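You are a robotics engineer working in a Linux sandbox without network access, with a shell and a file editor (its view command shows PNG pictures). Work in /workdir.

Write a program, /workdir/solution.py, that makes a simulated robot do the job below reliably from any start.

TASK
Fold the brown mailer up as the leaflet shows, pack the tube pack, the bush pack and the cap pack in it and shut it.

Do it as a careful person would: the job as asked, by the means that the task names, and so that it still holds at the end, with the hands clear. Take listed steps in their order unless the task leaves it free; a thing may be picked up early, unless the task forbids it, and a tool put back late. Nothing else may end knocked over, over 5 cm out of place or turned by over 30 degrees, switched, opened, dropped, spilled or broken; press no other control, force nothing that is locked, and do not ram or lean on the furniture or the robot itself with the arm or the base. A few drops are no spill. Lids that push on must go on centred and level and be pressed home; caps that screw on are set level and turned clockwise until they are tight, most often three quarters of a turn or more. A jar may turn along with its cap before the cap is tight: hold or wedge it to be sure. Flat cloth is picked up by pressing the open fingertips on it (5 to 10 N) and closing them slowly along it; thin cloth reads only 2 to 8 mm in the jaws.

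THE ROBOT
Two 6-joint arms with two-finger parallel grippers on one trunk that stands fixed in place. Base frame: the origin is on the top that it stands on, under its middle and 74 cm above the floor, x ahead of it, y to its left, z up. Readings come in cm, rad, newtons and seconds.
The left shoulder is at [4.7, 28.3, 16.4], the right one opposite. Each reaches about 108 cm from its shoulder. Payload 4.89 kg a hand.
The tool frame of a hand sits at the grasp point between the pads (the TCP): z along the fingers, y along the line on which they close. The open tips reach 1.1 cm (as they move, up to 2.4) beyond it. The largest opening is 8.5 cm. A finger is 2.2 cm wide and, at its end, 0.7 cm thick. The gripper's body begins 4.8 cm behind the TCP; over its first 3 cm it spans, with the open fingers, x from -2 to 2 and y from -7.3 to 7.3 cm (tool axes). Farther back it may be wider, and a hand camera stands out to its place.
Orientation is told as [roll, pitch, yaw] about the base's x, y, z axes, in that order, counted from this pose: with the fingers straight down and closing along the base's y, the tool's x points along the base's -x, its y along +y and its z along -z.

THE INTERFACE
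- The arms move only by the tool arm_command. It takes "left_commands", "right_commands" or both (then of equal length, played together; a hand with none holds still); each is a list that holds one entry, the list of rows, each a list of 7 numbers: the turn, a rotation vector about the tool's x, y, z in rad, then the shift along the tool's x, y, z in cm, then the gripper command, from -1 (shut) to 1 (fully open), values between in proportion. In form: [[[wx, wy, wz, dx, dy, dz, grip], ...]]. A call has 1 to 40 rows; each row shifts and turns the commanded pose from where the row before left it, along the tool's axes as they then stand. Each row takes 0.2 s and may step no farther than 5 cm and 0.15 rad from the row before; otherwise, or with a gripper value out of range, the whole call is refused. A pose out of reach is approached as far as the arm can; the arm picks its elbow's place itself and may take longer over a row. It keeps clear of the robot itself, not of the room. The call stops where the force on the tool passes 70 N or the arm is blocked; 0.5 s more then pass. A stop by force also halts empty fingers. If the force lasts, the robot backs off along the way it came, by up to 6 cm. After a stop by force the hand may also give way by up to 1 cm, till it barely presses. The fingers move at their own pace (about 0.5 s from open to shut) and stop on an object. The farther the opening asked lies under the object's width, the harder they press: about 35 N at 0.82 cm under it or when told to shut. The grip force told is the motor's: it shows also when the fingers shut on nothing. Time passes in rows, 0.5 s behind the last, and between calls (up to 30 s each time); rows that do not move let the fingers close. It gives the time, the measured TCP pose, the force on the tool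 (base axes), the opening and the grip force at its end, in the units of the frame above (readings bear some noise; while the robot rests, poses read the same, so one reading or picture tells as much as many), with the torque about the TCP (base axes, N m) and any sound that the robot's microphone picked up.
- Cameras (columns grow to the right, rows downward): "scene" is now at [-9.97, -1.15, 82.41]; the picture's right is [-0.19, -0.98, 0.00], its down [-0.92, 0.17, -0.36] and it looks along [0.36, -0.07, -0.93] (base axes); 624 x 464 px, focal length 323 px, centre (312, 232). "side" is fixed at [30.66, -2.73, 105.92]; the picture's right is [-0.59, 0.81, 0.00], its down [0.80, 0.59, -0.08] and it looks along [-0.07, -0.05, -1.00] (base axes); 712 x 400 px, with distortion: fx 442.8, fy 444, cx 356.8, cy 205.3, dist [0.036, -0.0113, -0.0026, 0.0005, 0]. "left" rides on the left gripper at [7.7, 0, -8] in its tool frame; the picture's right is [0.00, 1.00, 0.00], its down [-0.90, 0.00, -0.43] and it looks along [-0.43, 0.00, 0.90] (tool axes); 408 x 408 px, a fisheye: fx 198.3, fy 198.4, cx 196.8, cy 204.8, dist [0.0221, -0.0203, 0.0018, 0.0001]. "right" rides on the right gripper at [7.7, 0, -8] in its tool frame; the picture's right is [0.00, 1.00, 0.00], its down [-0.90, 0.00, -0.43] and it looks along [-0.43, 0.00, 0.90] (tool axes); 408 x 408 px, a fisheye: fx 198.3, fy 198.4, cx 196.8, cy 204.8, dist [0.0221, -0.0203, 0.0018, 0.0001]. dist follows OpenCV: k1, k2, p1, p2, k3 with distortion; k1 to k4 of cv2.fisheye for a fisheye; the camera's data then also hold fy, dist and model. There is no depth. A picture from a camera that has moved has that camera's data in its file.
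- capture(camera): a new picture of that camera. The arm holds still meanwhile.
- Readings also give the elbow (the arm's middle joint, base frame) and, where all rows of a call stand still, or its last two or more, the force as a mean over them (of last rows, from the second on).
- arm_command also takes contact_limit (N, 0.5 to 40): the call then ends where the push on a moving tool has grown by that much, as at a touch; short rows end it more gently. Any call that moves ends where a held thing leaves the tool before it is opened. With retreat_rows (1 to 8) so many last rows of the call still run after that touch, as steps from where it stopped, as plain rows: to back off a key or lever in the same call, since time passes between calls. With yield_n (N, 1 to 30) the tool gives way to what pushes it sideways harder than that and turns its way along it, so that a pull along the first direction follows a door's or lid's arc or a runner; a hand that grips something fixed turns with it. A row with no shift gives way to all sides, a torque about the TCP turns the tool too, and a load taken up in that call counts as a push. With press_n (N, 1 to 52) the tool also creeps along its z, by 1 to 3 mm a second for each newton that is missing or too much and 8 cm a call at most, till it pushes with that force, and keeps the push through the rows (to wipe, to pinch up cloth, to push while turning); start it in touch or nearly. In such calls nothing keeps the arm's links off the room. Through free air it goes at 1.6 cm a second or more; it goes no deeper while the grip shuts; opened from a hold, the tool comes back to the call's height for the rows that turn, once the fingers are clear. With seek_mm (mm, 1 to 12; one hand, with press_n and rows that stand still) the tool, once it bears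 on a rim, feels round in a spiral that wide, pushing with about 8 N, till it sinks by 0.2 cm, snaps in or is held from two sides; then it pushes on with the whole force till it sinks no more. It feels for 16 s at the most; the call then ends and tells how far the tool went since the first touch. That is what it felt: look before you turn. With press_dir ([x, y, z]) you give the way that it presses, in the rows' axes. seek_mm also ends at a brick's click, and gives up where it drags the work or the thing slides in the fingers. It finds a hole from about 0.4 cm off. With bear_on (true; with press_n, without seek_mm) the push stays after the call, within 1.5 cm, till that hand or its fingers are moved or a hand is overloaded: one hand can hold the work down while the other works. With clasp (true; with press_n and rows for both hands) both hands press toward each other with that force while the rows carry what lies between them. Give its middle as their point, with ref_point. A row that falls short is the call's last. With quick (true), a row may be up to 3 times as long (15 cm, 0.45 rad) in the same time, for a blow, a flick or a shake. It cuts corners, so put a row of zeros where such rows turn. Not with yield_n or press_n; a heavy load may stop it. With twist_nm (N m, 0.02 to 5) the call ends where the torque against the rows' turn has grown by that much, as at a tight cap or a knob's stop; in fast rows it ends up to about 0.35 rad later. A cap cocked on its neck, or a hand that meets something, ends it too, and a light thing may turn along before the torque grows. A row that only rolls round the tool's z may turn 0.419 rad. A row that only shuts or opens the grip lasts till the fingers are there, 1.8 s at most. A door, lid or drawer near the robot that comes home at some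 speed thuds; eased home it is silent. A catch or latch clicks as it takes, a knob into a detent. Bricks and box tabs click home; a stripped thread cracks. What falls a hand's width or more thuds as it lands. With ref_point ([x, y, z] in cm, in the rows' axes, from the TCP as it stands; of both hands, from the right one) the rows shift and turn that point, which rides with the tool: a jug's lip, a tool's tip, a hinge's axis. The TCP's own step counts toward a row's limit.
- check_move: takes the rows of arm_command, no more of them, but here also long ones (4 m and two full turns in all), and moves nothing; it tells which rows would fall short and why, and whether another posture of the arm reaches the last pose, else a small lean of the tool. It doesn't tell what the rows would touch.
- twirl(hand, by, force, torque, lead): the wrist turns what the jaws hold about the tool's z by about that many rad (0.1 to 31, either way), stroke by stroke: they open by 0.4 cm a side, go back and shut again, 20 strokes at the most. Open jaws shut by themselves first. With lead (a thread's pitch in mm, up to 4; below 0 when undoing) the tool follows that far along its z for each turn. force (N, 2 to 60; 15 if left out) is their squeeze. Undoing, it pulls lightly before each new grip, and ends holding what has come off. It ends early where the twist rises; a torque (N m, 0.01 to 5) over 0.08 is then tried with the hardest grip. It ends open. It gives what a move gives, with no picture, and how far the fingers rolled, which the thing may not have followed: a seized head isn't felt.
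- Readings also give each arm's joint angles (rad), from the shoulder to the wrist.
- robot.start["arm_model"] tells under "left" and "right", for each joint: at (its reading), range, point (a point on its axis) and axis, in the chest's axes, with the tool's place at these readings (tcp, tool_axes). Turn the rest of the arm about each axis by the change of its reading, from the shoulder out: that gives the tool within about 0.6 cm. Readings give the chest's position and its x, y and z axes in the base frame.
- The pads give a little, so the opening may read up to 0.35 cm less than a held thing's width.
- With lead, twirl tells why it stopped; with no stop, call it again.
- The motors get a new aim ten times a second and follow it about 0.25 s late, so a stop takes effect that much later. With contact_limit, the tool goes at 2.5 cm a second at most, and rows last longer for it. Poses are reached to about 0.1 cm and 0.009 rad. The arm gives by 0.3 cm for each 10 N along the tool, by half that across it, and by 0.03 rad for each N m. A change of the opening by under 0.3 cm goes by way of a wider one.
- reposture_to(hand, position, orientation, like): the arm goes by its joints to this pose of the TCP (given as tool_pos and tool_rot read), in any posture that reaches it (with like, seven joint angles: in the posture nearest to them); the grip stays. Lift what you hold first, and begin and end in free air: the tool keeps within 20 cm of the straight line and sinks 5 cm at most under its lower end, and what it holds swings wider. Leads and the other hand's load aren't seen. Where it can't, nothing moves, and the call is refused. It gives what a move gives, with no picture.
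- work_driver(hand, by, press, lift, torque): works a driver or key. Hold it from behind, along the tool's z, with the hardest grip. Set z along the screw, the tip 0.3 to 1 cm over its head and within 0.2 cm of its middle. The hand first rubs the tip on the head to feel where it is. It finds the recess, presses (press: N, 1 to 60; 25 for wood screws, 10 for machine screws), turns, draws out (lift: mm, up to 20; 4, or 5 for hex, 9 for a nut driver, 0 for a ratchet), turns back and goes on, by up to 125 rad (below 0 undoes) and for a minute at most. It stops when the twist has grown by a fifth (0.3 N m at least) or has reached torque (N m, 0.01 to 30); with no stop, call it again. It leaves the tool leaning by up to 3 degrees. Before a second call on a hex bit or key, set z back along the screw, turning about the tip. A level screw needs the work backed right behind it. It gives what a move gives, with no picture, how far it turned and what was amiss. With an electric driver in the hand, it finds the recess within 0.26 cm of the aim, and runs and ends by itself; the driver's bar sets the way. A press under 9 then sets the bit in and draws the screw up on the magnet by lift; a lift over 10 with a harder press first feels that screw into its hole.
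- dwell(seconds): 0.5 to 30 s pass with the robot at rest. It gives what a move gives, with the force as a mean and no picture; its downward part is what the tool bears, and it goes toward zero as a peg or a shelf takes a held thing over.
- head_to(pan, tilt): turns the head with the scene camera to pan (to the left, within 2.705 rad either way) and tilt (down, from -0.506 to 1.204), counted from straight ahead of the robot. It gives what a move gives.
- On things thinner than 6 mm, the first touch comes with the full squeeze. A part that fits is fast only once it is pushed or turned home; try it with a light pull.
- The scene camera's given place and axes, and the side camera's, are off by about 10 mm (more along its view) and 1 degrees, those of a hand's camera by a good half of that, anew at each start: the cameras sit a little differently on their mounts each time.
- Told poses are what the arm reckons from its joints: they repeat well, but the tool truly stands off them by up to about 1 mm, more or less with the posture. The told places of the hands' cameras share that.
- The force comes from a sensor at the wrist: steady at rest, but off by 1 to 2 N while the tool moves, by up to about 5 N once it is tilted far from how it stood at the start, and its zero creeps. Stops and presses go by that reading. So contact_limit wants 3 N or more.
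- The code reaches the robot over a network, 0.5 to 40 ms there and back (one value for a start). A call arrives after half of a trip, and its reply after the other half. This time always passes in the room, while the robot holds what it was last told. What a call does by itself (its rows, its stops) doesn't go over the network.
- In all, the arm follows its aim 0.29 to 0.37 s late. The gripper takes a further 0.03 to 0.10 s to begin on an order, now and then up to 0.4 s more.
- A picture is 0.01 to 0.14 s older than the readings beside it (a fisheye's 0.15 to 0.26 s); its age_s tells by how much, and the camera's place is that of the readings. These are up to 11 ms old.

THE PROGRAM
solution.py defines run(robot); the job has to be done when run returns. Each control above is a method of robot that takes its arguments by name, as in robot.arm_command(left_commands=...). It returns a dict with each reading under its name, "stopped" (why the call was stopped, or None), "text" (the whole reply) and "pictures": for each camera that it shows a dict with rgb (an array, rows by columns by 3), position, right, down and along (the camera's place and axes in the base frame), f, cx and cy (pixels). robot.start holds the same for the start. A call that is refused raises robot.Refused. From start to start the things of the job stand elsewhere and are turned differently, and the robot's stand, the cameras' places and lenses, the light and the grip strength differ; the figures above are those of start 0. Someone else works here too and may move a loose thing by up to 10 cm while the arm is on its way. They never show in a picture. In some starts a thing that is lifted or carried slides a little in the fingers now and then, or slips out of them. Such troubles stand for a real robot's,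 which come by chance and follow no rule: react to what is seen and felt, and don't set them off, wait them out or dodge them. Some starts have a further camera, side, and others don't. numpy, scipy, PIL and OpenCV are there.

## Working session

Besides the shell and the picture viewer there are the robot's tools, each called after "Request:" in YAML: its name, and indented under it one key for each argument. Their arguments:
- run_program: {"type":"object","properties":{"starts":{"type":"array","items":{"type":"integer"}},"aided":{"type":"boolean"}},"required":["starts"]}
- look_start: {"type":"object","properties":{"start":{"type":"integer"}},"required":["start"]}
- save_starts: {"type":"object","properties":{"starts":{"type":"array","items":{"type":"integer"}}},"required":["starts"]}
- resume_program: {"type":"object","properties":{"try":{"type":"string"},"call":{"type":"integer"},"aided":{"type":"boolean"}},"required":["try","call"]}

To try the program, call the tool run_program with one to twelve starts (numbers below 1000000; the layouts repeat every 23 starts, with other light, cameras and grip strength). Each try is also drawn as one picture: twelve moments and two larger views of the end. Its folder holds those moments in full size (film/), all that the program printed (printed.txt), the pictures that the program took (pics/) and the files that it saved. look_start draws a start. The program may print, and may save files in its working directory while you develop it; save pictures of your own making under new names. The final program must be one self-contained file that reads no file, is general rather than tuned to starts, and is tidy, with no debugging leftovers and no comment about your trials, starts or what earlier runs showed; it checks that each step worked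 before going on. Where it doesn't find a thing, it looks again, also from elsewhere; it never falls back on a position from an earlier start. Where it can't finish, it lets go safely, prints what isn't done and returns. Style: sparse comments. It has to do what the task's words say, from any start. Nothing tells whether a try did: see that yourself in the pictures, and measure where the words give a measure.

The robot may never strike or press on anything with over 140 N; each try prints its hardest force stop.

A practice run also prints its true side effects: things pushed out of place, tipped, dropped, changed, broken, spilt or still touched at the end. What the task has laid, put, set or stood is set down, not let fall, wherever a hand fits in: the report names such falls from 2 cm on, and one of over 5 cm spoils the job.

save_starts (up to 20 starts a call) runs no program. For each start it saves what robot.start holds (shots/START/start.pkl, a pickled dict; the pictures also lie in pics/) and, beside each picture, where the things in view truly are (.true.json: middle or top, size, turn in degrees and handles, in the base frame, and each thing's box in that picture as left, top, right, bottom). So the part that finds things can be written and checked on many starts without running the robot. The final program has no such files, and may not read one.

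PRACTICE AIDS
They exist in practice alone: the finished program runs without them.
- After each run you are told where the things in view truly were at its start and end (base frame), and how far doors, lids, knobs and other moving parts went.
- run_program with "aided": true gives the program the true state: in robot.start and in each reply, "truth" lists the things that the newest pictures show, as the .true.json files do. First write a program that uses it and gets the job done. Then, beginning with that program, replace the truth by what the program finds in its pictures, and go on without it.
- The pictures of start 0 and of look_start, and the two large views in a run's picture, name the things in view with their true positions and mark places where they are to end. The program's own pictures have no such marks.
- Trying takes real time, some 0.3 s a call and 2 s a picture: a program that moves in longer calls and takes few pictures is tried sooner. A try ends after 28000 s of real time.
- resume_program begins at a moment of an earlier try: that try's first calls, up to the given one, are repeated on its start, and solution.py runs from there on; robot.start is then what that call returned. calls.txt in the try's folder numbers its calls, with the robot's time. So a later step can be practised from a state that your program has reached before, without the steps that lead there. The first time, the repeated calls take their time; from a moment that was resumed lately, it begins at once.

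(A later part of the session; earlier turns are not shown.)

```bash
cd /workdir/src; cat see.py view.py
```

```text
# ---------------------------------------------------------------- shapes

def blank():
    """Panels as name: (parent, point on the crease, direction away from it, outline).

    The origin is the middle of the base, u runs along the front wall and v towards the lid."""
    def both(half):
        return half + [(-u, v) for u, v in half[::-1]]

    ear = [(10, 6.25), (14.9, 6.25), (15.3, 6.7), (15.3, 10.7), (13, 12), (10, 12.2)]
    panels = {
        'base': (None, (0, 0), (0, 1), both([(10.33, -5.9), (10.33, 5.9)])),
        'front': ('base', (0, -5.9), (0, -1), both([(0.1, -11.2), (0.85, -11.55), (1.2, -12.4), (10, -12.4), (10, -5.9)])),
        'back': ('base', (0, 5.9), (0, 1), both([(10, 5.9), (10, 12.43)])),
        'lid': ('back', (0, 12.43), (0, 1), both([(9.2, 12.43), (9.2, 23.9)])),
        'tuck': ('lid', (0, 23.9), (0, 1), both([(8.6, 23.9), (8.6, 27.5), (8, 29.1), (6.4, 29.75)]))}
    inner = [(17.51, 5.55), (23.7, 5.25), (23.7, 4.1), (23.95, 4.1), (23.95, 2.2), (23.7, 2.2)]
    sides = {
        'front ear': ('front', 10, [(u, -v) for u, v in ear[::-1]]),
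        'back ear': ('back', 10, ear),
        'outer': ('base', 10.33, [(10.33, -6), (16.83, -6), (16.83, 6), (10.33, 6)]),
        'top': ('outer', 16.83, [(16.83, -6), (17.51, -5.55), (17.51, 5.55), (16.83, 6)]),
        'inner': ('top', 17.51, [(u, -v) for u, v in inner] + inner[::-1]),
        'wing': ('lid', 9.2, [(9.2, 12.85), (11, 13.4), (12.3, 14.5), (13.5, 16), (14.5, 17.5), (14.5, 21.4), (9.2, 23.2)])}
    for m, (name, (parent, hinge, outline)) in product((1, -1), sides.items()):
        parent = parent if parent in panels else (parent, m)
        panels[name, m] = parent, (m * hinge, 0), (m, 0), [(m * u, v) for u, v in outline][::m]
    return panels


class Shape:
    """Hinged flat panels. A state holds x, y, z, yaw and the angles of the creases."""

    def __init__(self, panels, thick, step):
        self.panels, self.thick = panels, thick
        rim, normal, along, fill, owner = [], [], [], [], []
        for i, (_, _, _, outline) in enumerate(panels.values()):
            P = np.array(outline, float)
            for a, b in zip(P, np.roll(P, -1, 0)):
                t, n = unit(b - a), max(1, round(np.linalg.norm(b - a) / step))
                for f in (0, *((np.arange(n) + 0.5) / n)):
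                    rim.append((*(a + f * (b - a)), 0))
                    along.append((*t, 0))
                    normal.append((t[1], -t[0], 0) if f else (0, 0, 0))
                    owner.append(i)
            fill += [(*(P.mean(0) + f * (p - P.mean(0))), 0, i) for p in P for f in (0.45, 0.85)]
        self.rim, self.normal, self.along, self.owner, self.fill = map(np.array, (rim, normal, along, owner, fill))

    def frames(self, state):
        F = {None: (rot(UP, state['yaw']), A(state['x'], state['y'], state.get('z', 0) + self.thick / 2))}
        for name, (parent, at, out, _) in self.panels.items():
            R, t = F[parent]
            Q, at = rot((out[1], -out[0], 0), state.get(name, 0)), A(*at, 0)
            F[name] = R @ Q, t + R @ (at - Q @ at)
        return [np.array(x[1:]) for x in zip(*F.values())]

    def place(self, state, points, owner):
        R, t = self.frames(state)
        return np.einsum('nij,...nj->...ni', R[owner], points) + t[owner]

    def faces(self):
        return np.array([self.rim + s * self.thick / 2 * UP for s in (-1, 1)])

    def mask(self, view, state):
        q = np.round(view.project(self.place(state, self.faces(), self.owner)).clip(-2000, 2000) * 8).astype(np.int32)
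        mask = np.zeros(view.rgb.shape[:2], np.uint8)
        for i in range(len(self.panels)):
            low, high = np.ascontiguousarray(q[:, self.owner == i])
            for polygon in (low, high, cv2.convexHull(np.vstack([low, high])) if len(self.panels) == 1 else high):
                cv2.fillPoly(mask, [polygon], 1, shift=3)
        return mask


def box(length, width, height):
    outline = [(a * length / 2, b * width / 2) for a, b in ((1, -1), (1, 1), (-1, 1), (-1, -1))]
    return Shape({'body': (None, (0, 0), (0, 1), outline)}, height, 0.4)


MAILER = Shape(blank(), 0.3, 0.8)
PACKS = {'tube': (13.5, 3.4, 1.7), 'bush': (7.0, 4.2, 1.7), 'cap': (6.6, 4.2, 1.7)}


# ---------------------------------------------------------------- pictures

def sample(image, q):
    flat = q.reshape(-1, 2).astype(np.float32)
    flat = np.pad(flat, ((0, -len(flat) % 256), (0, 0))).reshape(-1, 256, 2)
    got = cv2.remap(image, flat, None, cv2.INTER_LINEAR, borderMode=cv2.BORDER_CONSTANT)
    return got.reshape(-1, *image.shape[2:])[:q.size // 2].reshape(*q.shape[:-1], *image.shape[2:])


class View:
    """A picture with its camera; mount is that camera's offset (cm, degrees) from where it is said to be."""

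    def __init__(self, name, picture, mount, robot_parts):
        self.name, self.mount, self.paint = name, mount, {}
        self.rgb = cv2.GaussianBlur(picture['rgb'].astype(np.float32), (0, 0), 0.7)
        self.eye, self.axes = A(*picture['position']), np.array([picture[k] for k in ('right', 'down', 'along')])
        self.f, self.centre = A(picture['f'], picture.get('fy', picture['f'])), A(picture['cx'], picture['cy']) - 0.5
        self.fisheye, self.dist = picture.get('model') == 'fisheye', np.resize([*picture.get('dist', ()), 0, 0, 0, 0, 0], 5)
        rows, cols = self.rgb.shape[:2]
        q = (np.stack(np.meshgrid(np.arange(0, cols, 4), np.arange(0, rows, 4)), -1) + 1.5 - self.centre) / self.f
        r = np.linalg.norm(q, axis=-1, keepdims=True) + 1e-9
        angle = r if self.fisheye else np.arctan(r)
        rays = np.concatenate([q / r * np.sin(angle), np.cos(angle)], -1).reshape(-1, 3) @ self.axes
        ends = self.eye + rays * (self.eye[2] / np.maximum(-rays[:, 2:], self.eye[2] / 200))
        parts = [c for c, gap in zip(robot_parts, gaps([(self.eye, self.eye, 0)], robot_parts)[0]) if gap > 1]
        clear = gaps([(self.eye, end, 0) for end in ends], parts).min(1) > 0.4
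        whole = lambda cells: cv2.resize(cells.reshape(q.shape[:2]).astype(np.float32), (cols, rows)) > 0.9
        self.clear = whole(clear & (r.ravel() < 1.03))
        self.top = self.clear & whole((np.abs(ends[:, 0] - 15) < 25) & (np.abs(ends[:, 1]) < 62) & (ends[:, 2] < 0.1))
        self.table = self.clear & whole((np.abs(ends[:, 0] - 18) < 15) & (np.abs(ends[:, 1]) < 48) & (ends[:, 2] < 0.1))

    def project(self, P, mount=None):
        m = self.mount if mount is None else mount
        x, y, z = np.moveaxis(((P - self.eye) @ self.axes.T - m[:3]) @ Rot.from_rotvec(np.radians(m[3:])).as_matrix(), -1, 0)
        k = self.dist
        if self.fisheye:
            r = np.hypot(x, y) + 1e-9
            a = np.minimum(np.arctan2(r, z), 1.7)
            s = a * np.polyval([*k[3::-1], 1], a * a) / r
            x, y = x * s, y * s
        else:
            x, y = (np.clip(t / np.maximum(z, 0.1), -2, 2) for t in (x, y))
            r2 = np.minimum(x * x + y * y, 1.6)
            s = np.polyval([k[4], k[1], k[0], 1], r2)
            x, y = (x * s + 2 * k[2] * x * y + k[3] * (r2 + 2 * x * x), y * s + k[2] * (r2 + 2 * y * y) + 2 * k[3] * x * y)
        return np.stack([x, y], -1) * self.f + self.centre

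    def grey(self):
        """Colour of the bare table."""
        seen = self.rgb[self.table]
        plain = seen[(np.ptp(seen, axis=1) < 0.27 * seen.max(1)) & (seen.sum(1) > 150)]
        return np.median(plain, 0) if len(plain) > 500 else None

    def classify(self, grey):
        """Paint each thing's likelihood from 0 to 1, and mark where the picture tells anything."""
        ramp = lambda x, a, b: np.clip((x - a) / (b - a), 0, 1).astype(np.float32)
        grow = lambda mask, n: cv2.dilate(mask.astype(np.uint8), np.ones((n, n), np.uint8)) > 0
        rgb = self.rgb / grey.astype(np.float32)
        light = rgb.mean(-1) + 0.01
        warm = (rgb[..., 0] - rgb[..., 2]) / (3 * light)
        self.known = (self.clear & ~grow((light < 0.4) & (np.abs(warm + 0.03) < 0.13) | (light < 0.1), 3)).astype(np.float32)
        ground = np.where(self.top & (self.known > 0) & (warm > -0.1), light, 1)[::4, ::4]
        ground = cv2.medianBlur(np.uint8(ground.clip(0, 2.5) * 100), 31 if self.fisheye else 13) / np.float32(100)
        bright = light / cv2.resize(ground + 0.01, light.shape[::-1])
        yellow = np.maximum(ramp(warm, 0.24, 0.36) * ramp(light, 0.3, 0.5), ramp(warm, 0.06, 0.12) * ramp(bright, 1.35, 1.6))
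        self.paint = {'mailer': ramp(warm, 0, 0.18) * ~grow(yellow > 0.7, 5), 'bush': yellow, 'tube': ramp(warm, -0.13, -0.33),
                      'cap': ramp(bright, 1.1, 1.45) * ramp(np.abs(warm - 0.02), 0.1, 0.06)}

    def evidence(self, name):
        return (2 * self.paint[name] - 1) * self.known

    def edges(self, name, shape, state, reach):
        """Points of the shape's silhouette, their normals in the picture and where the edge is seen along those."""
        faces = shape.faces()
        P = shape.place(state, faces, shape.owner)
        q = self.project(P)
        n = (self.project(shape.place(state, faces[0] + 0.1 * shape.along, shape.owner)) - q[0]) @ [[0, 1], [-1, 0]]
        n /= np.linalg.norm(n, axis=1, keepdims=True) + 1e-9
        scale = np.linalg.norm(P[0] - self.eye, axis=1) / self.f[0]
        mask, found = shape.mask(self, state).astype(np.float32), []
        for out in (n, -n):
            face = (q * out).sum(-1).argmax(0)
            p = q[face, np.arange(len(n))]
            free = sample(mask, p + 2 * out) + sample(mask, p + 3.5 * out) < 0.2
            i = np.flatnonzero(free & shape.normal.any(1) & (sample(self.known, p) > 0.5) & (scale > 0.035))
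            if not len(i):
                continue
            step = np.clip(reach / scale[i] / 16, 0.35, 2.5)[:, None]
            s = np.arange(-22, 23) * step
            line = p[i, None] + s[..., None] * out[i, None]
            ink, known = sample(self.paint[name], line), sample(self.known, line) > 0.9
            a, b, k = ink[:, 6:-6], ink[:, 7:-5], known[:, 1:-11] & known[:, 6:-6] & known[:, 12:]
            falls = (a >= 0.5) & (b < 0.5) & (ink[:, 1:-11] > 0.6) & (ink[:, 12:] < 0.4) & k
            where = s[:, 6:-6] + step * (a - 0.5) / np.maximum(a - b, 1e-6)
            where = where[np.arange(len(i)), np.where(falls, np.abs(where), 1e3).argmin(1)]
            i, where = i[falls.any(1)], where[falls.any(1)]
            found.append((i, face[i], out[i], (p[i] * out[i]).sum(1) + where, scale[i]))
        return [np.concatenate(x) for x in zip(*found)]


def fit(name, shape, views, state, spread, reaches, mounts=None):
    """Move the free entries of a state (and the mounts) until the shape's silhouette lies on the edges seen."""
    keys, mounts, faces = list(spread), mounts or {}, shape.faces()
    x = A(*(state.get(k, 0) for k in keys), *(m for mount in mounts.values() for m in mount))
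    prior = np.r_[x[:len(keys)], np.zeros(6 * len(mounts))]
    sigma = A(*spread.values(), *(0.8 if camera == 'scene' else 0.45 for camera in mounts for _ in range(6)))
    unpack = lambda x: ({**state, **dict(zip(keys, x))}, dict(zip(mounts, x[len(keys):].reshape(-1, 6))))
    for reach in reaches:
        seen = [(v, e) for v in views if (e := v.edges(name, shape, unpack(x)[0], reach)) and len(e[0])]
        if not seen:
            return state, spread

        def misses(x):
            now, mount = unpack(x)
            P = shape.place(now, faces, shape.owner)
            return np.concatenate([((v.project(P[face, i], mount.get(v.name)) * n).sum(1) - at) * scale
                                   for v, (i, face, n, at, scale) in seen])

        noise = np.concatenate([0.08 + 0.7 * e[4] for _, e in seen])
        r = misses(x)
        J = np.array([(misses(x + 0.01 * e) - r) / 0.01 for e in np.eye(len(x))]).T
        d = np.zeros(len(x))
        for _ in range(6):
            w = 0.25 / noise ** 2 / (1 + ((r + J @ d) / np.maximum(noise, reach / 3)) ** 2) ** 2
            H = J.T @ (w[:, None] * J) + np.diag(sigma ** -2)
            d = -np.linalg.solve(H, J.T @ (w * r) + (x - prior) / sigma ** 2)
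        x = x + d
        for camera, mount in unpack(x)[1].items():
            mounts[camera][:] = mount
    doubt = np.sqrt(np.diag(np.linalg.inv(H)))
    return unpack(x)[0], dict(zip(keys, doubt))


def search(name, views, points, weights, cells, yaws):
    """The place and turn at which weighted points best match a thing's paint, and that match."""
    best, evidence = (-np.inf, None), [(v, v.evidence(name)) for v in views]
    for yaw in yaws:
        P = cells[:, None] + points @ rot(UP, yaw).T
        score = sum(sample(e, v.project(P)) for v, e in evidence) @ weights
        i = score.argmax()
        best = max(best, (score[i], dict(x=cells[i, 0], y=cells[i, 1], yaw=yaw)), key=lambda b: b[0])
    return best[::-1]


def grid(x, y, dx, dy, step):
    return np.array([(x + a, y + b, 0) for a in np.arange(-dx, dx + 0.01, step) for b in np.arange(-dy, dy + 0.01, step)])


def overlap(name, shape, views, state):
    """Area (cm2) of the shape's silhouettes that has its paint, less the area that has not; and the area seen."""
    total = np.zeros(2)
    for v in views:
        mask = shape.mask(v, state) > 0
        pixel = (np.clip(np.linalg.norm(v.eye - (state['x'], state['y'], 3)), 20, 70) / v.f[0]) ** 2
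        known = v.known[mask]
        total += pixel * A(((2 * v.paint[name][mask] - 1) * known).sum(), known.sum())
    return total


def track_mailer(views, state, unsure=(), mounts=None):
    """Refine the expected state; the unsure creases may be at any angle. None if the mailer is not seen."""
    pose = dict(x=3, y=3, yaw=8)
    if 'x' in state:
        wide = [(grid(state['x'], state['y'], 12, 12, 1.2), state['yaw'] + np.arange(-30, 31, 6))]
    else:
        wide = []
    wide.append((grid(24, 0, 22, 26, 1.7), np.arange(-180, 180, 7.5)))
    results = []
    for area in [None] * ('x' in state) + wide:
        now = dict(state)
        if area:
            body = MAILER.place({**state, 'x': 0, 'y': 0, 'yaw': 0}, MAILER.fill[::2, :3], MAILER.fill[::2, 3].astype(int))
            now.update(search('mailer', views[:3], body, np.ones(len(body)), *area)[0])
        for key in unsure:
            angles = np.arange(0, 111, 7.5)
            match = [overlap('mailer', MAILER, views, {**now, key: a})[0] - 0.08 * abs(a - state.get(key, 0)) for a in angles]
            now[key] = angles[np.argmax(match)]
        spread = {k: 6 if now.get(k) or 'ear' in k[0] else 1 for k in list(MAILER.panels)[1:]}
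        now, _ = fit('mailer', MAILER, views, now, {**pose, **{k: s / 4 for k, s in spread.items() if s > 1}}, (2.5, 1.5), mounts)
        now, doubt = fit('mailer', MAILER, views, now, {**pose, **{k: s for k, s in spread.items() if s > 1}}, (1.2, 0.8, 0.5, 0.4), mounts)
        good, seen = overlap('mailer', MAILER, views, now)
        results.append((good / (seen + 20), now))
        if results[-1][0] > 0.78:
            break
    return max(results, key=lambda r: r[0])


def find_pack(name, views, near=None, reach=12):
    """Pose of a pack lying on the table or in the mailer, and how well it matches."""
    length, width, height = PACKS[name]
    shape = box(*PACKS[name])
    top = np.array([(a * length, b * width, height) for a in np.linspace(-0.42, 0.42, 7) for b in (-0.33, 0, 0.33)])
    edge = shape.normal.any(1)
    ring = (shape.rim + 1.3 * shape.normal)[edge][::3] + UP * height / 2
    weights = np.r_[np.full(len(top), 1 / len(top)), np.full(len(ring), -1 / len(ring))]
    floor = near.get('z', 0) if near else 0
    cells = (grid(near['x'], near['y'], reach, reach, 0.5) if near else grid(18, 0, 30, 68, 0.7)) + floor * UP
    body = top[:, None] * (0.4, 0.4, 1)
    score = sum(sample(v.paint[name] * v.known, v.project(cells + body[::4])) for v in views).sum(0)
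    state, match = search(name, views, np.vstack([top, ring]), weights, cells[np.argsort(-score)[:600]], np.arange(0, 180, 9))
    state, _ = fit(name, shape, views, {**state, 'z': floor}, dict(x=1, y=1, yaw=10), (1.0, 0.7, 0.5, 0.4))
    return state if match > 0.9 else None


class Eyes:
    def __init__(self, robot, bot):
        self.robot, self.bot = robot, bot
        self.mounts = {camera: np.zeros(6) for camera in ('scene', 'left', 'right')}
        self.greys = {}

    def views(self):
        self.bot.wait(0.5)
        parts = POST + [c for h in SIDE for c in capsules(h, self.bot.pose(h))]
        views = [View(c, self.robot.capture(camera=c)['pictures'][c], mount, parts) for c, mount in self.mounts.items()]
        for v in views:
            grey = v.grey()
            first = self.greys.setdefault(v.name, np.full(3, 115.0) if grey is None else grey)
            v.classify(first if grey is None else first * np.clip(grey.sum() / first.sum(), 0.75, 1.3))
        return views
```

```bash
cd /workdir/src; sed -n 1,480p job.py
```

```text
# ---------------------------------------------------------------- the job

WORK = 29.5
PARKS = np.array([(38, 30, 30), (50, 52, 30), (34, 78, 30)], float)
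SLOTS = {'tube': (0, -0.3), 'bush': (4.3, -1.1), 'cap': (-4.3, -1.1)}


def hand(m):
    """Side m = 1 of the mailer belongs to the left hand, m = -1 to the right."""
    return 'left' if m > 0 else 'right'


def placed(state):
    return state['x'], state['y'], state['yaw']


def park_pose(h, i=0):
    return PARKS[i] * (1, SIDE[h], 1), DOWN, 1


def nearest_park(h, p):
    return int(np.linalg.norm(PARKS[:, :2] - (p[0], SIDE[h] * p[1]), axis=1).argmin())


class Folder:
    """The folding moves. Poses are given in the mailer's frame, mirrored for m = -1."""

    def __init__(self, robot):
        self.robot, self.bot = robot, Bot(robot)
        self.eyes = Eyes(robot, self.bot)
        self.state, self.holds, self.clicks, self.retry = {}, {}, {1: 0, -1: 0}, 0

    def at(self, u, v, z, cam, az=0, lean=0, pitch=0, gap=0, m=1, where=None):
        """Fingertips at a point, the hand's camera towards cam, its wrist leaning towards az and pitched to the front."""
        if m < 0:
            u, cam, az = -u, 180 - cam, 180 - az
        x, y, yaw = where or placed(self.state)
        M, (c, s) = rot(UP, yaw), cs(az)
        R = M @ rot((-s, c, 0), lean) @ rot(X, pitch) @ rot(UP, cam + 180) @ DOWN
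        return by_tips(A(x, y, 0) + M @ A(u, v, z), R, gap)

    def angle(self, crease):
        return self.state.get(crease, 0)

    def look(self, *unsure):
        self.views = self.eyes.views()
        match, state = track_mailer(self.views, self.state, unsure)
        if match < 0.55:
            raise Stuck('the mailer is not seen as expected')
        self.state = state

    def approach(self, plan, z):
        """Take the hands to the poses that plan() gives, again if the mailer is no longer where it was."""
        for _ in range(3):
            before = A(*placed(self.state))
            self.bot.move({h: self.bot.over(h, pose, z) for h, pose in plan().items()})
            self.look()
            moved = np.abs((A(*placed(self.state)) - before) * (1, 1, 0.3)).max()
            if moved < 1:
                return
            if moved > 2.5:
                break
        raise Stuck('the mailer has moved')

    def park(self, **spots):
        ways = {}
        for h, i in spots.items():
            j = nearest_park(h, self.bot.cmd[h][0])
            chain = [park_pose(h, k) for k in range(j, i, 1 if i > j else -1)] + [park_pose(h, i)]
            ways[h] = self.bot.over(h, chain[0], 30) + chain[1:]
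        self.bot.move(ways)

    def free(self, *hands):
        for h in hands:
            if h in self.holds:
                self.holds.pop(h)()

    def withdraw(self, h, back=8):
        p, R, _ = self.bot.pose(h)
        grip = jaws(self.bot.opening(h) + 2.2)
        self.bot.go(h, [(p, R, grip)] * 2 + [(p - back * R[:, 2], R, grip)], step=3)

    def off_centre(self):
        x, y, yaw = placed(self.state)
        return not -1.2 < x - WORK < 2.8 or abs(y) > 2 or abs(wrap(yaw - 90)) > 7

    # ---- lifting a flat panel by its edge

    def edge(self, hinge, out, r, m=1):
        """Poses of a finger's flat side on a panel's edge, by the panel's angle and the push in cm."""
        def pose(a, push, z=0.0):
            c, s = cs(a)
            u, v = A(*hinge) + A(*cs(out)) * (r * c + 1.1 - push + 0.2 * s)
            return self.at(u, v, z + (r - 0.008 * a) * s, out, m=m)
        return pose

    def lift(self, h, edge, stiff=True):
        bot, force = self.bot, 14 + 3 * self.retry
        bot.go(h, [edge(0, 2.2, 1)])
        bot.go(h, [edge(0, 2.2, 0.05)] * 2, step=0.3)
        z = self.ground = bot.pose(h)[0][2] - tip_len(-1) - 0.34
        push, outward = force / 30, unit(edge(0, 0)[0] - edge(0, 1)[0])
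        bot.go(h, [edge(0, 2.2, 0.7), edge(0, -0.8, 0.7)])
        bot.go(h, [edge(0, -0.8, z), edge(0, push, z), edge(0, push, z)], step=0.3)
        for _ in range(4 if stiff else 0):
            felt = bot.force(h) @ outward
            if felt > 0.8 * force:
                break
            push += (force - felt) / 30 if felt > 3 else 0.45
            bot.go(h, [edge(0, push, z)] * 2, step=0.3)
        bot.go(h, [edge(a, push + 0.002 * a, z) for a in (*np.arange(1.5, 16, 2), *range(18, 89, 5))])

    def raise_flat(self, choices):
        """Pin the blank with one hand and lift a panel with the other. A choice is (crease, edge, pin point, pin camera)."""
        bot, plan = self.bot, {}

        def option(w, choice, lean):
            crease, edge, point, cam = choice
            pin = lambda z: self.at(*point, z, cam, *lean)
            room = min(margin(w, edge(*x), capsules(other(w), pin(0))) for x in ((0, -1), (88, 0)))
            return min(room, margin(other(w), pin(0)), 4), w, crease, edge, pin

        def hover():
            leans = [(0, 0)] + [(az, 12) for az in (20, 160, 90, 270)]
            _, *plan['best'] = max((option(*o) for o in product(SIDE, choices, leans)), key=lambda o: o[0])
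            w, _, edge, pin = plan['best']
            return {other(w): pin(2), w: edge(0, 2.2, 2)}

        self.approach(hover, 14)
        w, crease, edge, pin = plan['best']
        bot.go(other(w), [pin(1), pin(-1), pin(-1)], step=0.3)
        self.lift(w, edge)
        bot.move({w: [edge(88, -3), edge(88, -7.5), edge(88, -7.5, 6)], other(w): [pin(-1), pin(-1), pin(12)]}, step=3)
        self.state[crease] = 42

    # ---- moving the mailer by a raised panel

    def handle(self, hinge, out, cam):
        """Poses of the jaws round an upright panel, by the distance beyond its crease and the TCP's height."""
        def pose(d=0, z=3.6, gap=0, where=None):
            return self.at(*(A(*hinge) + d * A(*cs(out))), z - tip_len(jaws(gap)), cam, gap=gap, where=where)
        return pose

    def grab(self, h, G):
        bot = self.bot
        self.approach(lambda: {h: G(2.4, 9.5, 8.5), other(h): park_pose(other(h))}, max(13, self.height() + 4))
        bot.go(h, [G(2.4, 3.2, 8.5)], step=3)
        bot.go(h, [G(2.1, 3.2, 5.5), G(1.1, 3.3, 3), G(0, 3.5), G(0, 3.5), G()], step=0.6)
        self.check_pinch(h)

    def check_pinch(self, h):
        if self.bot.opening(h) < 0.12:
            raise Stuck('the jaws hold no card')

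    def drag(self, h, G, *places):
        self.bot.go(h, [G(where=where) for where in places], step=1.5, turn=0.06)
        self.state.update(zip(('x', 'y', 'yaw'), places[-1]))
        self.check_pinch(h)

    def drop_handle(self, h, G):
        self.bot.go(h, [G(1.6, 3.4, 5.5), G(2.4, 3.2, 8.5), G(2.4, 3.2, 8.5), G(2.4, 10, 8.5)], step=2)

    def height(self):
        return MAILER.place(self.state, MAILER.rim, MAILER.owner)[:, 2].max()

    def front_handle(self, m):
        return self.handle((5 * m, -5.9), 270, 90 - 90 * m)

    def front_side(self):
        """The side whose hand takes the front wall most easily."""
        return max((1, -1), key=lambda m: margin(hand(m), self.front_handle(m)(2.4, 3.2, 8.5)))

    def square_way(self, x):
        now = placed(self.state)
        return (max(now[0], min(x, 32)), *now[1:]), (x, 0, 90)

    def centre(self):
        if not self.off_centre():
            return
        if self.clicks[1]:
            return self.square_up(WORK)
        m = self.front_side()
        G = self.front_handle(m)
        self.free(*SIDE)
        self.grab(hand(m), G)
        self.drag(hand(m), G, *self.square_way(WORK + (1.3 if self.angle('front') < 70 else 0)))
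        self.drop_handle(hand(m), G)
        self.look()

    # ---- turning a blank that lies with its lid away from the robot

    def turn_way(self, m):
        """Places of the blank while side flap m goes round by the front."""
        yaw = self.state['yaw']
        sweep = (90 - yaw) % 360 - (360 if m < 0 else 0)
        return [(17 + 8.7 * cs(a)[1], -8.7 * cs(a)[0], a) for a in yaw + np.linspace(0, sweep, 16)]

    def raise_handle(self):
        def reach(m):
            return max(min(margin(h, self.at(u, 0, 0, 0, m=m)) for u in (17.5, 25)) for h in SIDE)

        m = max((1, -1), key=reach)
        self.raise_flat([(('inner', m), self.edge((16.83, v), 0, 6.87, m), (m * u, v), cam)
                         for v, u, cam in product((0, -1.3, 1.3), (8, 4, 0, -4), (0, 90, 180, 270))])

    def turn_round(self):
        m = max((1, -1), key=lambda m: self.angle(('inner', m)))
        way, options = self.turn_way(m), []
        for h, cam in product(SIDE, (90, 270)):
            G = self.handle((17.51 * m, 0), 90 - 90 * m, cam)
            poses = [G(2.4, 3.2, 8.5)] + [G(where=where) for where in way]
            jump = np.abs(np.diff([arm[0][5] for pose in poses if (arm := posture(h, *pose[:2]))] + [0])[:-1]).max(initial=0)
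            options.append((path_margin(h, poses, capsules(other(h), park_pose(other(h)))) - 100 * (jump > 3), h, G))
        _, h, G = max(options, key=lambda o: o[0])
        self.grab(h, G)
        self.drag(h, G, *self.turn_way(m))
        self.drop_handle(h, G)
        self.look()
        press = lambda u, z: self.at(u, 0, z, 90, m=m)
        self.bot.go(h, [press(19.5, 9), press(19.5, 4), press(22, 1.5), press(22.5, 0.2), press(22.5, 0.2)], step=1)
        self.bot.wait(6)
        self.bot.go(h, [press(22.5, 10)])
        self.state['inner', m] = 10

    # ---- front and back walls

    def raise_front(self):
        self.raise_flat([('front', self.edge((u, -5.9), 270, 6.5), (u, v), cam)
                         for u, v, cam in product((-6, -3.5, 3.5, 6), (2, 4.3), (0, 180))])

    def raise_back(self):
        """Crease the back wall by pinning it down and swinging the base over it."""
        m = self.front_side()
        bot, w, h, G = self.bot, hand(m), hand(-m), self.front_handle(m)
        self.grab(w, G)
        self.drag(w, G, *self.square_way(36.5))
        pin = lambda z, v=11.3: self.at(5, v, z, 90, 80, 32, m=-m)
        bot.go(h, bot.over(h, pin(1.2), 14 + self.angle('back') / 3))
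        bot.go(h, [pin(-0.1)] * 2, step=0.3)

        def swing(a):
            lean, (c, s) = np.interp(a, [70, 140], [0, 30]), cs(a)
            return self.at(5, 5.9 - 11.8 * c + 1.15 * cs(lean)[1], 0.15 + 11.8 * s + 1.15 * cs(lean)[0], 0, 90, lean, m=m)

        bot.go(w, [swing(a) for a in range(0, 121, 5)])
        bot.go(h, [pin(2, 13), self.at(13, 19, 5, 90, 80, 25, m=-m), self.at(15, 19, 18, 90, m=-m),
                   self.at(26, 4, 24, 90, m=-m)], step=3)
        bot.go(w, [swing(a) for a in range(125, 141, 5)])
        bot.wait(5)
        bot.go(w, [swing(a) for a in range(140, -1, -5)])
        self.state['back'] = 66
        self.drag(w, G, (WORK + 1.3, 0, 90))
        self.drop_handle(w, G)
        self.state.update(x=WORK, front=46)

    def pin_flap(self, m):
        """Pin the flat side flap m with two fingertips; the other hand waits over the other side."""
        h, pin = hand(m), lambda z, gap=6.8: self.at(16.3, 0, z, 270, gap=gap, m=m)
        self.free(other(h))
        self.centre()
        if h not in self.holds:
            self.approach(lambda: {h: pin(2), other(h): self.at(17, -4, 12, 0, m=-m)}, 16)
            self.bot.go(h, [pin(1), pin(-0.9), pin(-0.9)], step=0.3)
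            self.holds[h] = lambda: self.bot.go(h, [pin(0.3), pin(0.8, 7.4), pin(12, 7.4)], step=3)
            self.look()

    def set_front(self):
        """Fold the front wall well past upright, so that it springs back to upright."""
        bot, w = self.bot, 'right'
        self.pin_flap(1)

        def push(a):
            c, s = cs(a)
            if a < 90:
                return self.at(-3, -6.6 - 6.4 * c - 0.15 * s, max(0.5, 6.5 * s - 1.8), 180)
            return self.at(-3, -6.4 - 5 * c - 0.15 * s, 0.15 + 5 * s - 0.15 * c, 180)

        bot.go(w, bot.over(w, push(15), 11))
        bot.go(w, [push(a) for a in (*range(40, 151, 10), 154, 154)])
        bot.wait(5)
        bot.go(w, [push(a) for a in (*range(144, 59, -12), 60)] + [shifted(push(60), 6 * UP), self.at(-17, -4, 12, 180)])
        self.state.update({'front': 85, ('front ear', 1): -10, ('front ear', -1): -10})

    # ---- ears and side walls

    def back_ear(self, m):
        bot, w = self.bot, hand(m)
        self.pin_flap(-m)

        def push(a):
            (c, s), gap = cs(a), np.interp(a, [0, 90, 130], [8.5, 4.5, 2.5])
            v = 6.05 - 4.2 * s + np.interp(a, [60, 110], [0, 0.4]) - gap / 2
            return self.at(11.3 + 4.2 * c + 0.15 * s, v, np.interp(a, [30, 90], [1.4, 2.3]), 0,
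                           np.interp(a, [80, 130], [0, -50]), 12, gap=gap, m=m)

        behind = lambda u, v, z: self.at(u, v - 4.25, z, 0, 0, 12, gap=8.5, m=m)
        bot.go(w, bot.over(w, behind(17.5, 7, 9), 12) + [behind(16.5, 9.3, 4), behind(15.3, 9.3, 1.5)], step=4)
        bot.go(w, [push(a) for a in (*range(0, 91, 15), 100, 115, 130, 130)], step=1.5)
        bot.wait(3)
        away = [self.at(16, v, z, 0, gap=4, m=m) for v, z in ((-0.5, 3), (-1.5, 10))]
        bot.go(w, [push(a) for a in range(115, 59, -18)] + away, step=2)
        self.state.update({'back': 61, ('back ear', m): 73})

    def front_ear(self, m):
        bot, w = self.bot, hand(m)
        self.pin_flap(-m)

        def twist(a, gap=0.5, z=2.8, dv=0):
            c, s = cs(a)
            return self.at(10 + 4.2 * c, -5.9 + 4.2 * s + dv, z, a, gap=gap, m=m)

        first = int(max(0, self.angle(('front ear', m))))
        bot.go(w, bot.over(w, twist(first, 5, 8.5, -1), 9) + [twist(first, 5, dv=-1), twist(first, 2.5, dv=-0.5)], step=4)
        bot.go(w, [twist(first)] + [twist(a) for a in (*range(first, 150, 8), 152)])
        bot.wait(4)
        bot.go(w, [twist(a) for a in range(144, 87, -8)] + [twist(88, 2), twist(88, 2), twist(88, 2, 9),
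                                                           self.at(19, -2, 12, 0, m=m)])
        self.state['front ear', m] = 86

    def steady(self, m):
        """Hold the mailer by its other side while side m is creased."""
        if m > 0:
            self.pin_flap(-1)
        else:
            self.square_up(WORK)

    def crease_inner(self, m):
        self.steady(m)
        bot, w, edge = self.bot, hand(m), self.edge((16.83, -1.5), 0, 6.87, m)
        bot.go(w, bot.over(w, edge(0, 2.2, 6), 11))
        self.lift(w, edge, self.angle(('inner', m)) < 5)

        def push(a):
            c, s = cs(a)
            return self.at(18.2 + 4.8 * c + 0.15 * s, -1.7, 0.15 + 4.8 * s - 0.15 * c, 0, m=m)

        bot.go(w, [self.at(19.5, -1.6, 6, 0, m=m)] + [push(a) for a in (*range(90, 146, 11), 150, 150)], step=2)
        bot.go(w, [self.at(u, -1.7, z, 0, m=m) for u, z in ((16, 5), (19, 5), (23.2, 4.5))], step=2)
        self.state['inner', m] = 73

    def crease_outer(self, m):
        self.steady(m)
        bot, w, edge, z = self.bot, hand(m), self.edge((10.33, -1), 0, 7.33, m), self.ground
        push = 0.35 + 0.2 * self.retry
        bot.go(w, bot.over(w, self.at(23.2, -1, 4.5, 0, m=m), 0) + [self.at(23.2, -1, 1, 0, m=m), edge(0, -1, z + 0.5)], step=2)
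        bot.go(w, [edge(0, -0.8, z), edge(0, push, z), edge(0, push, z)], step=0.3)
        bot.go(w, [edge(a, push + 0.002 * a, z) for a in (*np.arange(1.5, 16, 2), *range(18, 89, 5))])
        bot.go(w, [edge(88, -2), edge(88, -7), edge(88, -7, 5)], step=3)
        self.state['outer', m] = 42

    def hold_lid(self):
        """The right hand draws the lid forward and holds it, and with it the back wall, upright."""
        def pose(v, z, gap=8.5, pitch=0):
            return self.at(-4.5, v - gap / 2, z, 180, pitch=pitch, gap=gap)

        def leave():
            way = [pose(6.2, 20.5, 0, 4), pose(8.3, 20.5, 4), pose(8.3, 20.5, 4), pose(8.3, 27, 4), self.at(-22, -1, 26, 180)]
            self.bot.go('right', way, step=3)

        self.free('right')
        self.centre()
        self.approach(lambda: {'right': pose(21.5, 24)}, 28)
        way = [(21.5, 17.5), (17, 17.5), (13, 19.5), (6.5, 20.5), (6.5, 20.5, 6), (6.5, 20.5, 3.5), (6.5, 20.5, 1.5),
               (6.35, 20.5, 0), (6.35, 20.5, 0), (6.2, 20.25, 0, 4), (6.2, 20.25, 0, 4)]
        self.bot.go('right', [pose(*x) for x in way], step=2)
        self.check_pinch('right')
        self.state['back'] = 86
        self.look()
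        return leave

    def roll(self, m):
        """Roll the inner wall over the ears, keep it loosely between the pads and seat its tabs with the palm."""
        bot, w = self.bot, hand(m)
        leave_lid = self.hold_lid() if m > 0 else self.steady(m)

        def P(u, z, lean=0, gap=0.9, finger=1, v=2.5):
            (c, s), half = cs(lean), finger * max(gap, 1) / 2
            return self.at(u - half * c, v, z + half * s + 0.9, 90, 0, lean, 33, gap, m)

        lead = lambda *x: P(*x, finger=-1)
        bot.go(w, bot.over(w, lead(17.5, 13, 15, 7.5), 14) + [lead(17.5, 9.3, 20, 7.5)])
        bot.go(w, [lead(12.5, 9.3, 33, 7.5), lead(11.3, 8.3, 35, 7.5)] + [lead(10.5, 7.5, 35, gap) for gap in (7.5, 6.3, 5.1, 4.1)]
               + [P(12.1, 5.1, 35, 4.1), P(10.6, 5.1, 30, 4.6), P(10.55, 4.9, 15, 4.2), P(10.55, 4.5, 0, 3.7)], step=1, turn=0.1)
        bot.heard = ''
        bot.go(w, [P(10.5, z, 0, gap) for z, gap in ((3.8, 2.9), (3.3, 2.2), (2.5, 1.6), (1.7, 1.6), (1.7, 0.9), (1.7, 0.9))], step=0.4)
        for u, gap, v in ((10.5, 0.9, 2.5), (10.5, 0.6, 3.3), (10.65, 1.2, 1.8), (10.4, 0.9, 2.5)):
            press = lambda z, gap=gap: P(u, z, 0, gap, v=v)
            bot.go(w, [press(1.7)] * 2 + [press(0.3)] * 2 + [press(0)] * 2 + [press(-0.3)] * 2, step=0.2)
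            depth = -0.3 - np.clip((46 - bot.force(w)[2]) / 30, 0, 1.2)
            bot.go(w, [press(depth)] * 3, step=0.1)
            bot.go(w, [press(1.7)], step=1)
            if bot.heard.count('click') > 1:
                break
        bot.go(w, [P(10.5, 1.7, 0, 2.5)] * 3)
        self.clicks[m] = bot.heard.count('click')
        if not self.clicks[m]:
            self.state.update({('outer', m): 48, ('top', m): 33, ('inner', m): 75})
            raise Stuck('the tabs did not click')
        self.state.update({(name, m): 90 for name in ('outer', 'top', 'inner', 'front ear', 'back ear')})
        if m > 0:
            self.hold_wall()
            leave_lid()
        else:
            bot.go(w, [self.wall_pose(m, 3, back) for back in (0, 0, 8)], step=3)

    def wall_pose(self, m, gap, back=0):
        return self.at(10, -0.35 * back, 3 + back, 90, pitch=20, gap=gap, m=m)

    def hold_wall(self):
        self.bot.go('left', [self.wall_pose(1, gap) for gap in (3, 1.5, 0, 0)], step=2)
        self.check_pinch('left')
        self.holds['left'] = lambda: self.bot.go('left', [self.wall_pose(1, 3, back) for back in (0, 0, 8)], step=3)

    def square_up(self, x):
        """Hold the finished side wall with the left hand, with the mailer square in front of the robot."""
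        if 'left' not in self.holds:
            self.approach(lambda: {'left': self.wall_pose(1, 4, 8)}, 16)
            self.bot.go('left', [self.wall_pose(1, 4)], step=2)
            self.hold_wall()
        if np.abs((A(*placed(self.state)) - (x, 0, 90)) * (1, 1, 0.3)).max() > 0.6:
            self.state.update(x=x, y=0, yaw=90)
            self.bot.go('left', [self.wall_pose(1, 0)], step=1, turn=0.06)
            self.look()

    # ---- lid

    def fold_tuck(self):
        bot, w = self.bot, 'right'
        self.square_up(WORK + 0.7)

        def twist(a, gap=0.5, r=2.4):
            c, s = cs(a - 6)
            return self.at(-4, 7.6 - r * s, 18 + r * c, 180, pitch=a - 6, gap=gap)

        first = int(max(0, self.angle('tuck')))
        bot.go(w, bot.over(w, twist(first + 6, 8.5, 8), 27) + [twist(first + 6, 8.5)])
        bot.go(w, [twist(first + 6, 4), twist(first, 1.5), twist(first)] + [twist(a) for a in (*range(first, 110, 8), 112)])
        bot.wait(2)
        bot.go(w, [twist(a) for a in range(104, 63, -8)] + [twist(62, 2.5), twist(62, 2.5), twist(62, 2.5, 9),
                                                           self.at(-18, -8, 24, 180, pitch=30, gap=2.5)])
        self.state['tuck'] = 62

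    def wing_pose(self, m, fold, lid, gap=0.5, back=0, dv=0):
        x, y, yaw = placed(self.state)
        M, L, (c, s) = rot(UP, yaw), rot(X, lid), cs(48)
        W = L @ rot(UP, -m * fold)
        along, top = -W @ A(m * c, 0, s), W @ A(-m * s, 0, c)
        p = A(0, 5.9 + dv, 6.65) + L @ A(m * 9.2, 0, 7) + W @ A(m * 2.6, 0, 0) - along * back
        return by_tips(A(x, y, 0) + M @ p, M @ np.column_stack([top, np.cross(along, top), along]), gap)

    def fold_wings(self):
        """Both hands turn the wings in and draw the lid forward by them until they are inside the side walls."""
        bot = self.bot

        def both(way):
            bot.move({hand(m): [self.wing_pose(m, *x) for x in way] for m in (1, -1)}, step=3)

        self.centre()
        self.free(*SIDE)
        self.approach(lambda: {hand(m): self.wing_pose(m, 0, 0, 6, 6, 0.7) for m in (1, -1)}, 22)
        both([(0, 0, 6, 0, 0.7), (0, 0, 3, 0, 0.5), (0, 0, 1.5), (0, 0), (0, 0)] + [(a, 0) for a in (*range(8, 97, 8), 100)])
        both([(97, 0, 0)] * 3)
        both([(97, a, 0) for a in range(5, 26, 5)] + [(95, a, 0) for a in range(30, 51, 5)] + [(92, 52, 0)])
        bot.wait(2)
        both([(92, 52, 2)] * 3 + [(92, 50, 2, 7)])
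        bot.move({hand(m): [self.at(20, -16, 20, 90, pitch=50, m=m)] for m in (1, -1)})
        self.state.update({'lid': 32, ('wing', 1): 83, ('wing', -1): 83})

    def shut(self):
        """Two fingertips, one on the lid and one on the tuck, steer the tuck inside the front wall."""
        bot, w, h = self.bot, 'right', 'left'

        def straddle(lid, tuck, wider=0, back=0):
            way = lambda a: A(-cs(a)[1], cs(a)[0])
            pitch = lid + tuck / 2 - 90
            v, z = A(6.3, 6.65) + 11.47 * way(lid) + (back - 4 * cs(tuck / 2)[1]) * way(pitch)
            return self.at(-2, v, z, 180, pitch=pitch, gap=8 * cs(tuck / 2)[0] + 0.3 + wider)
```

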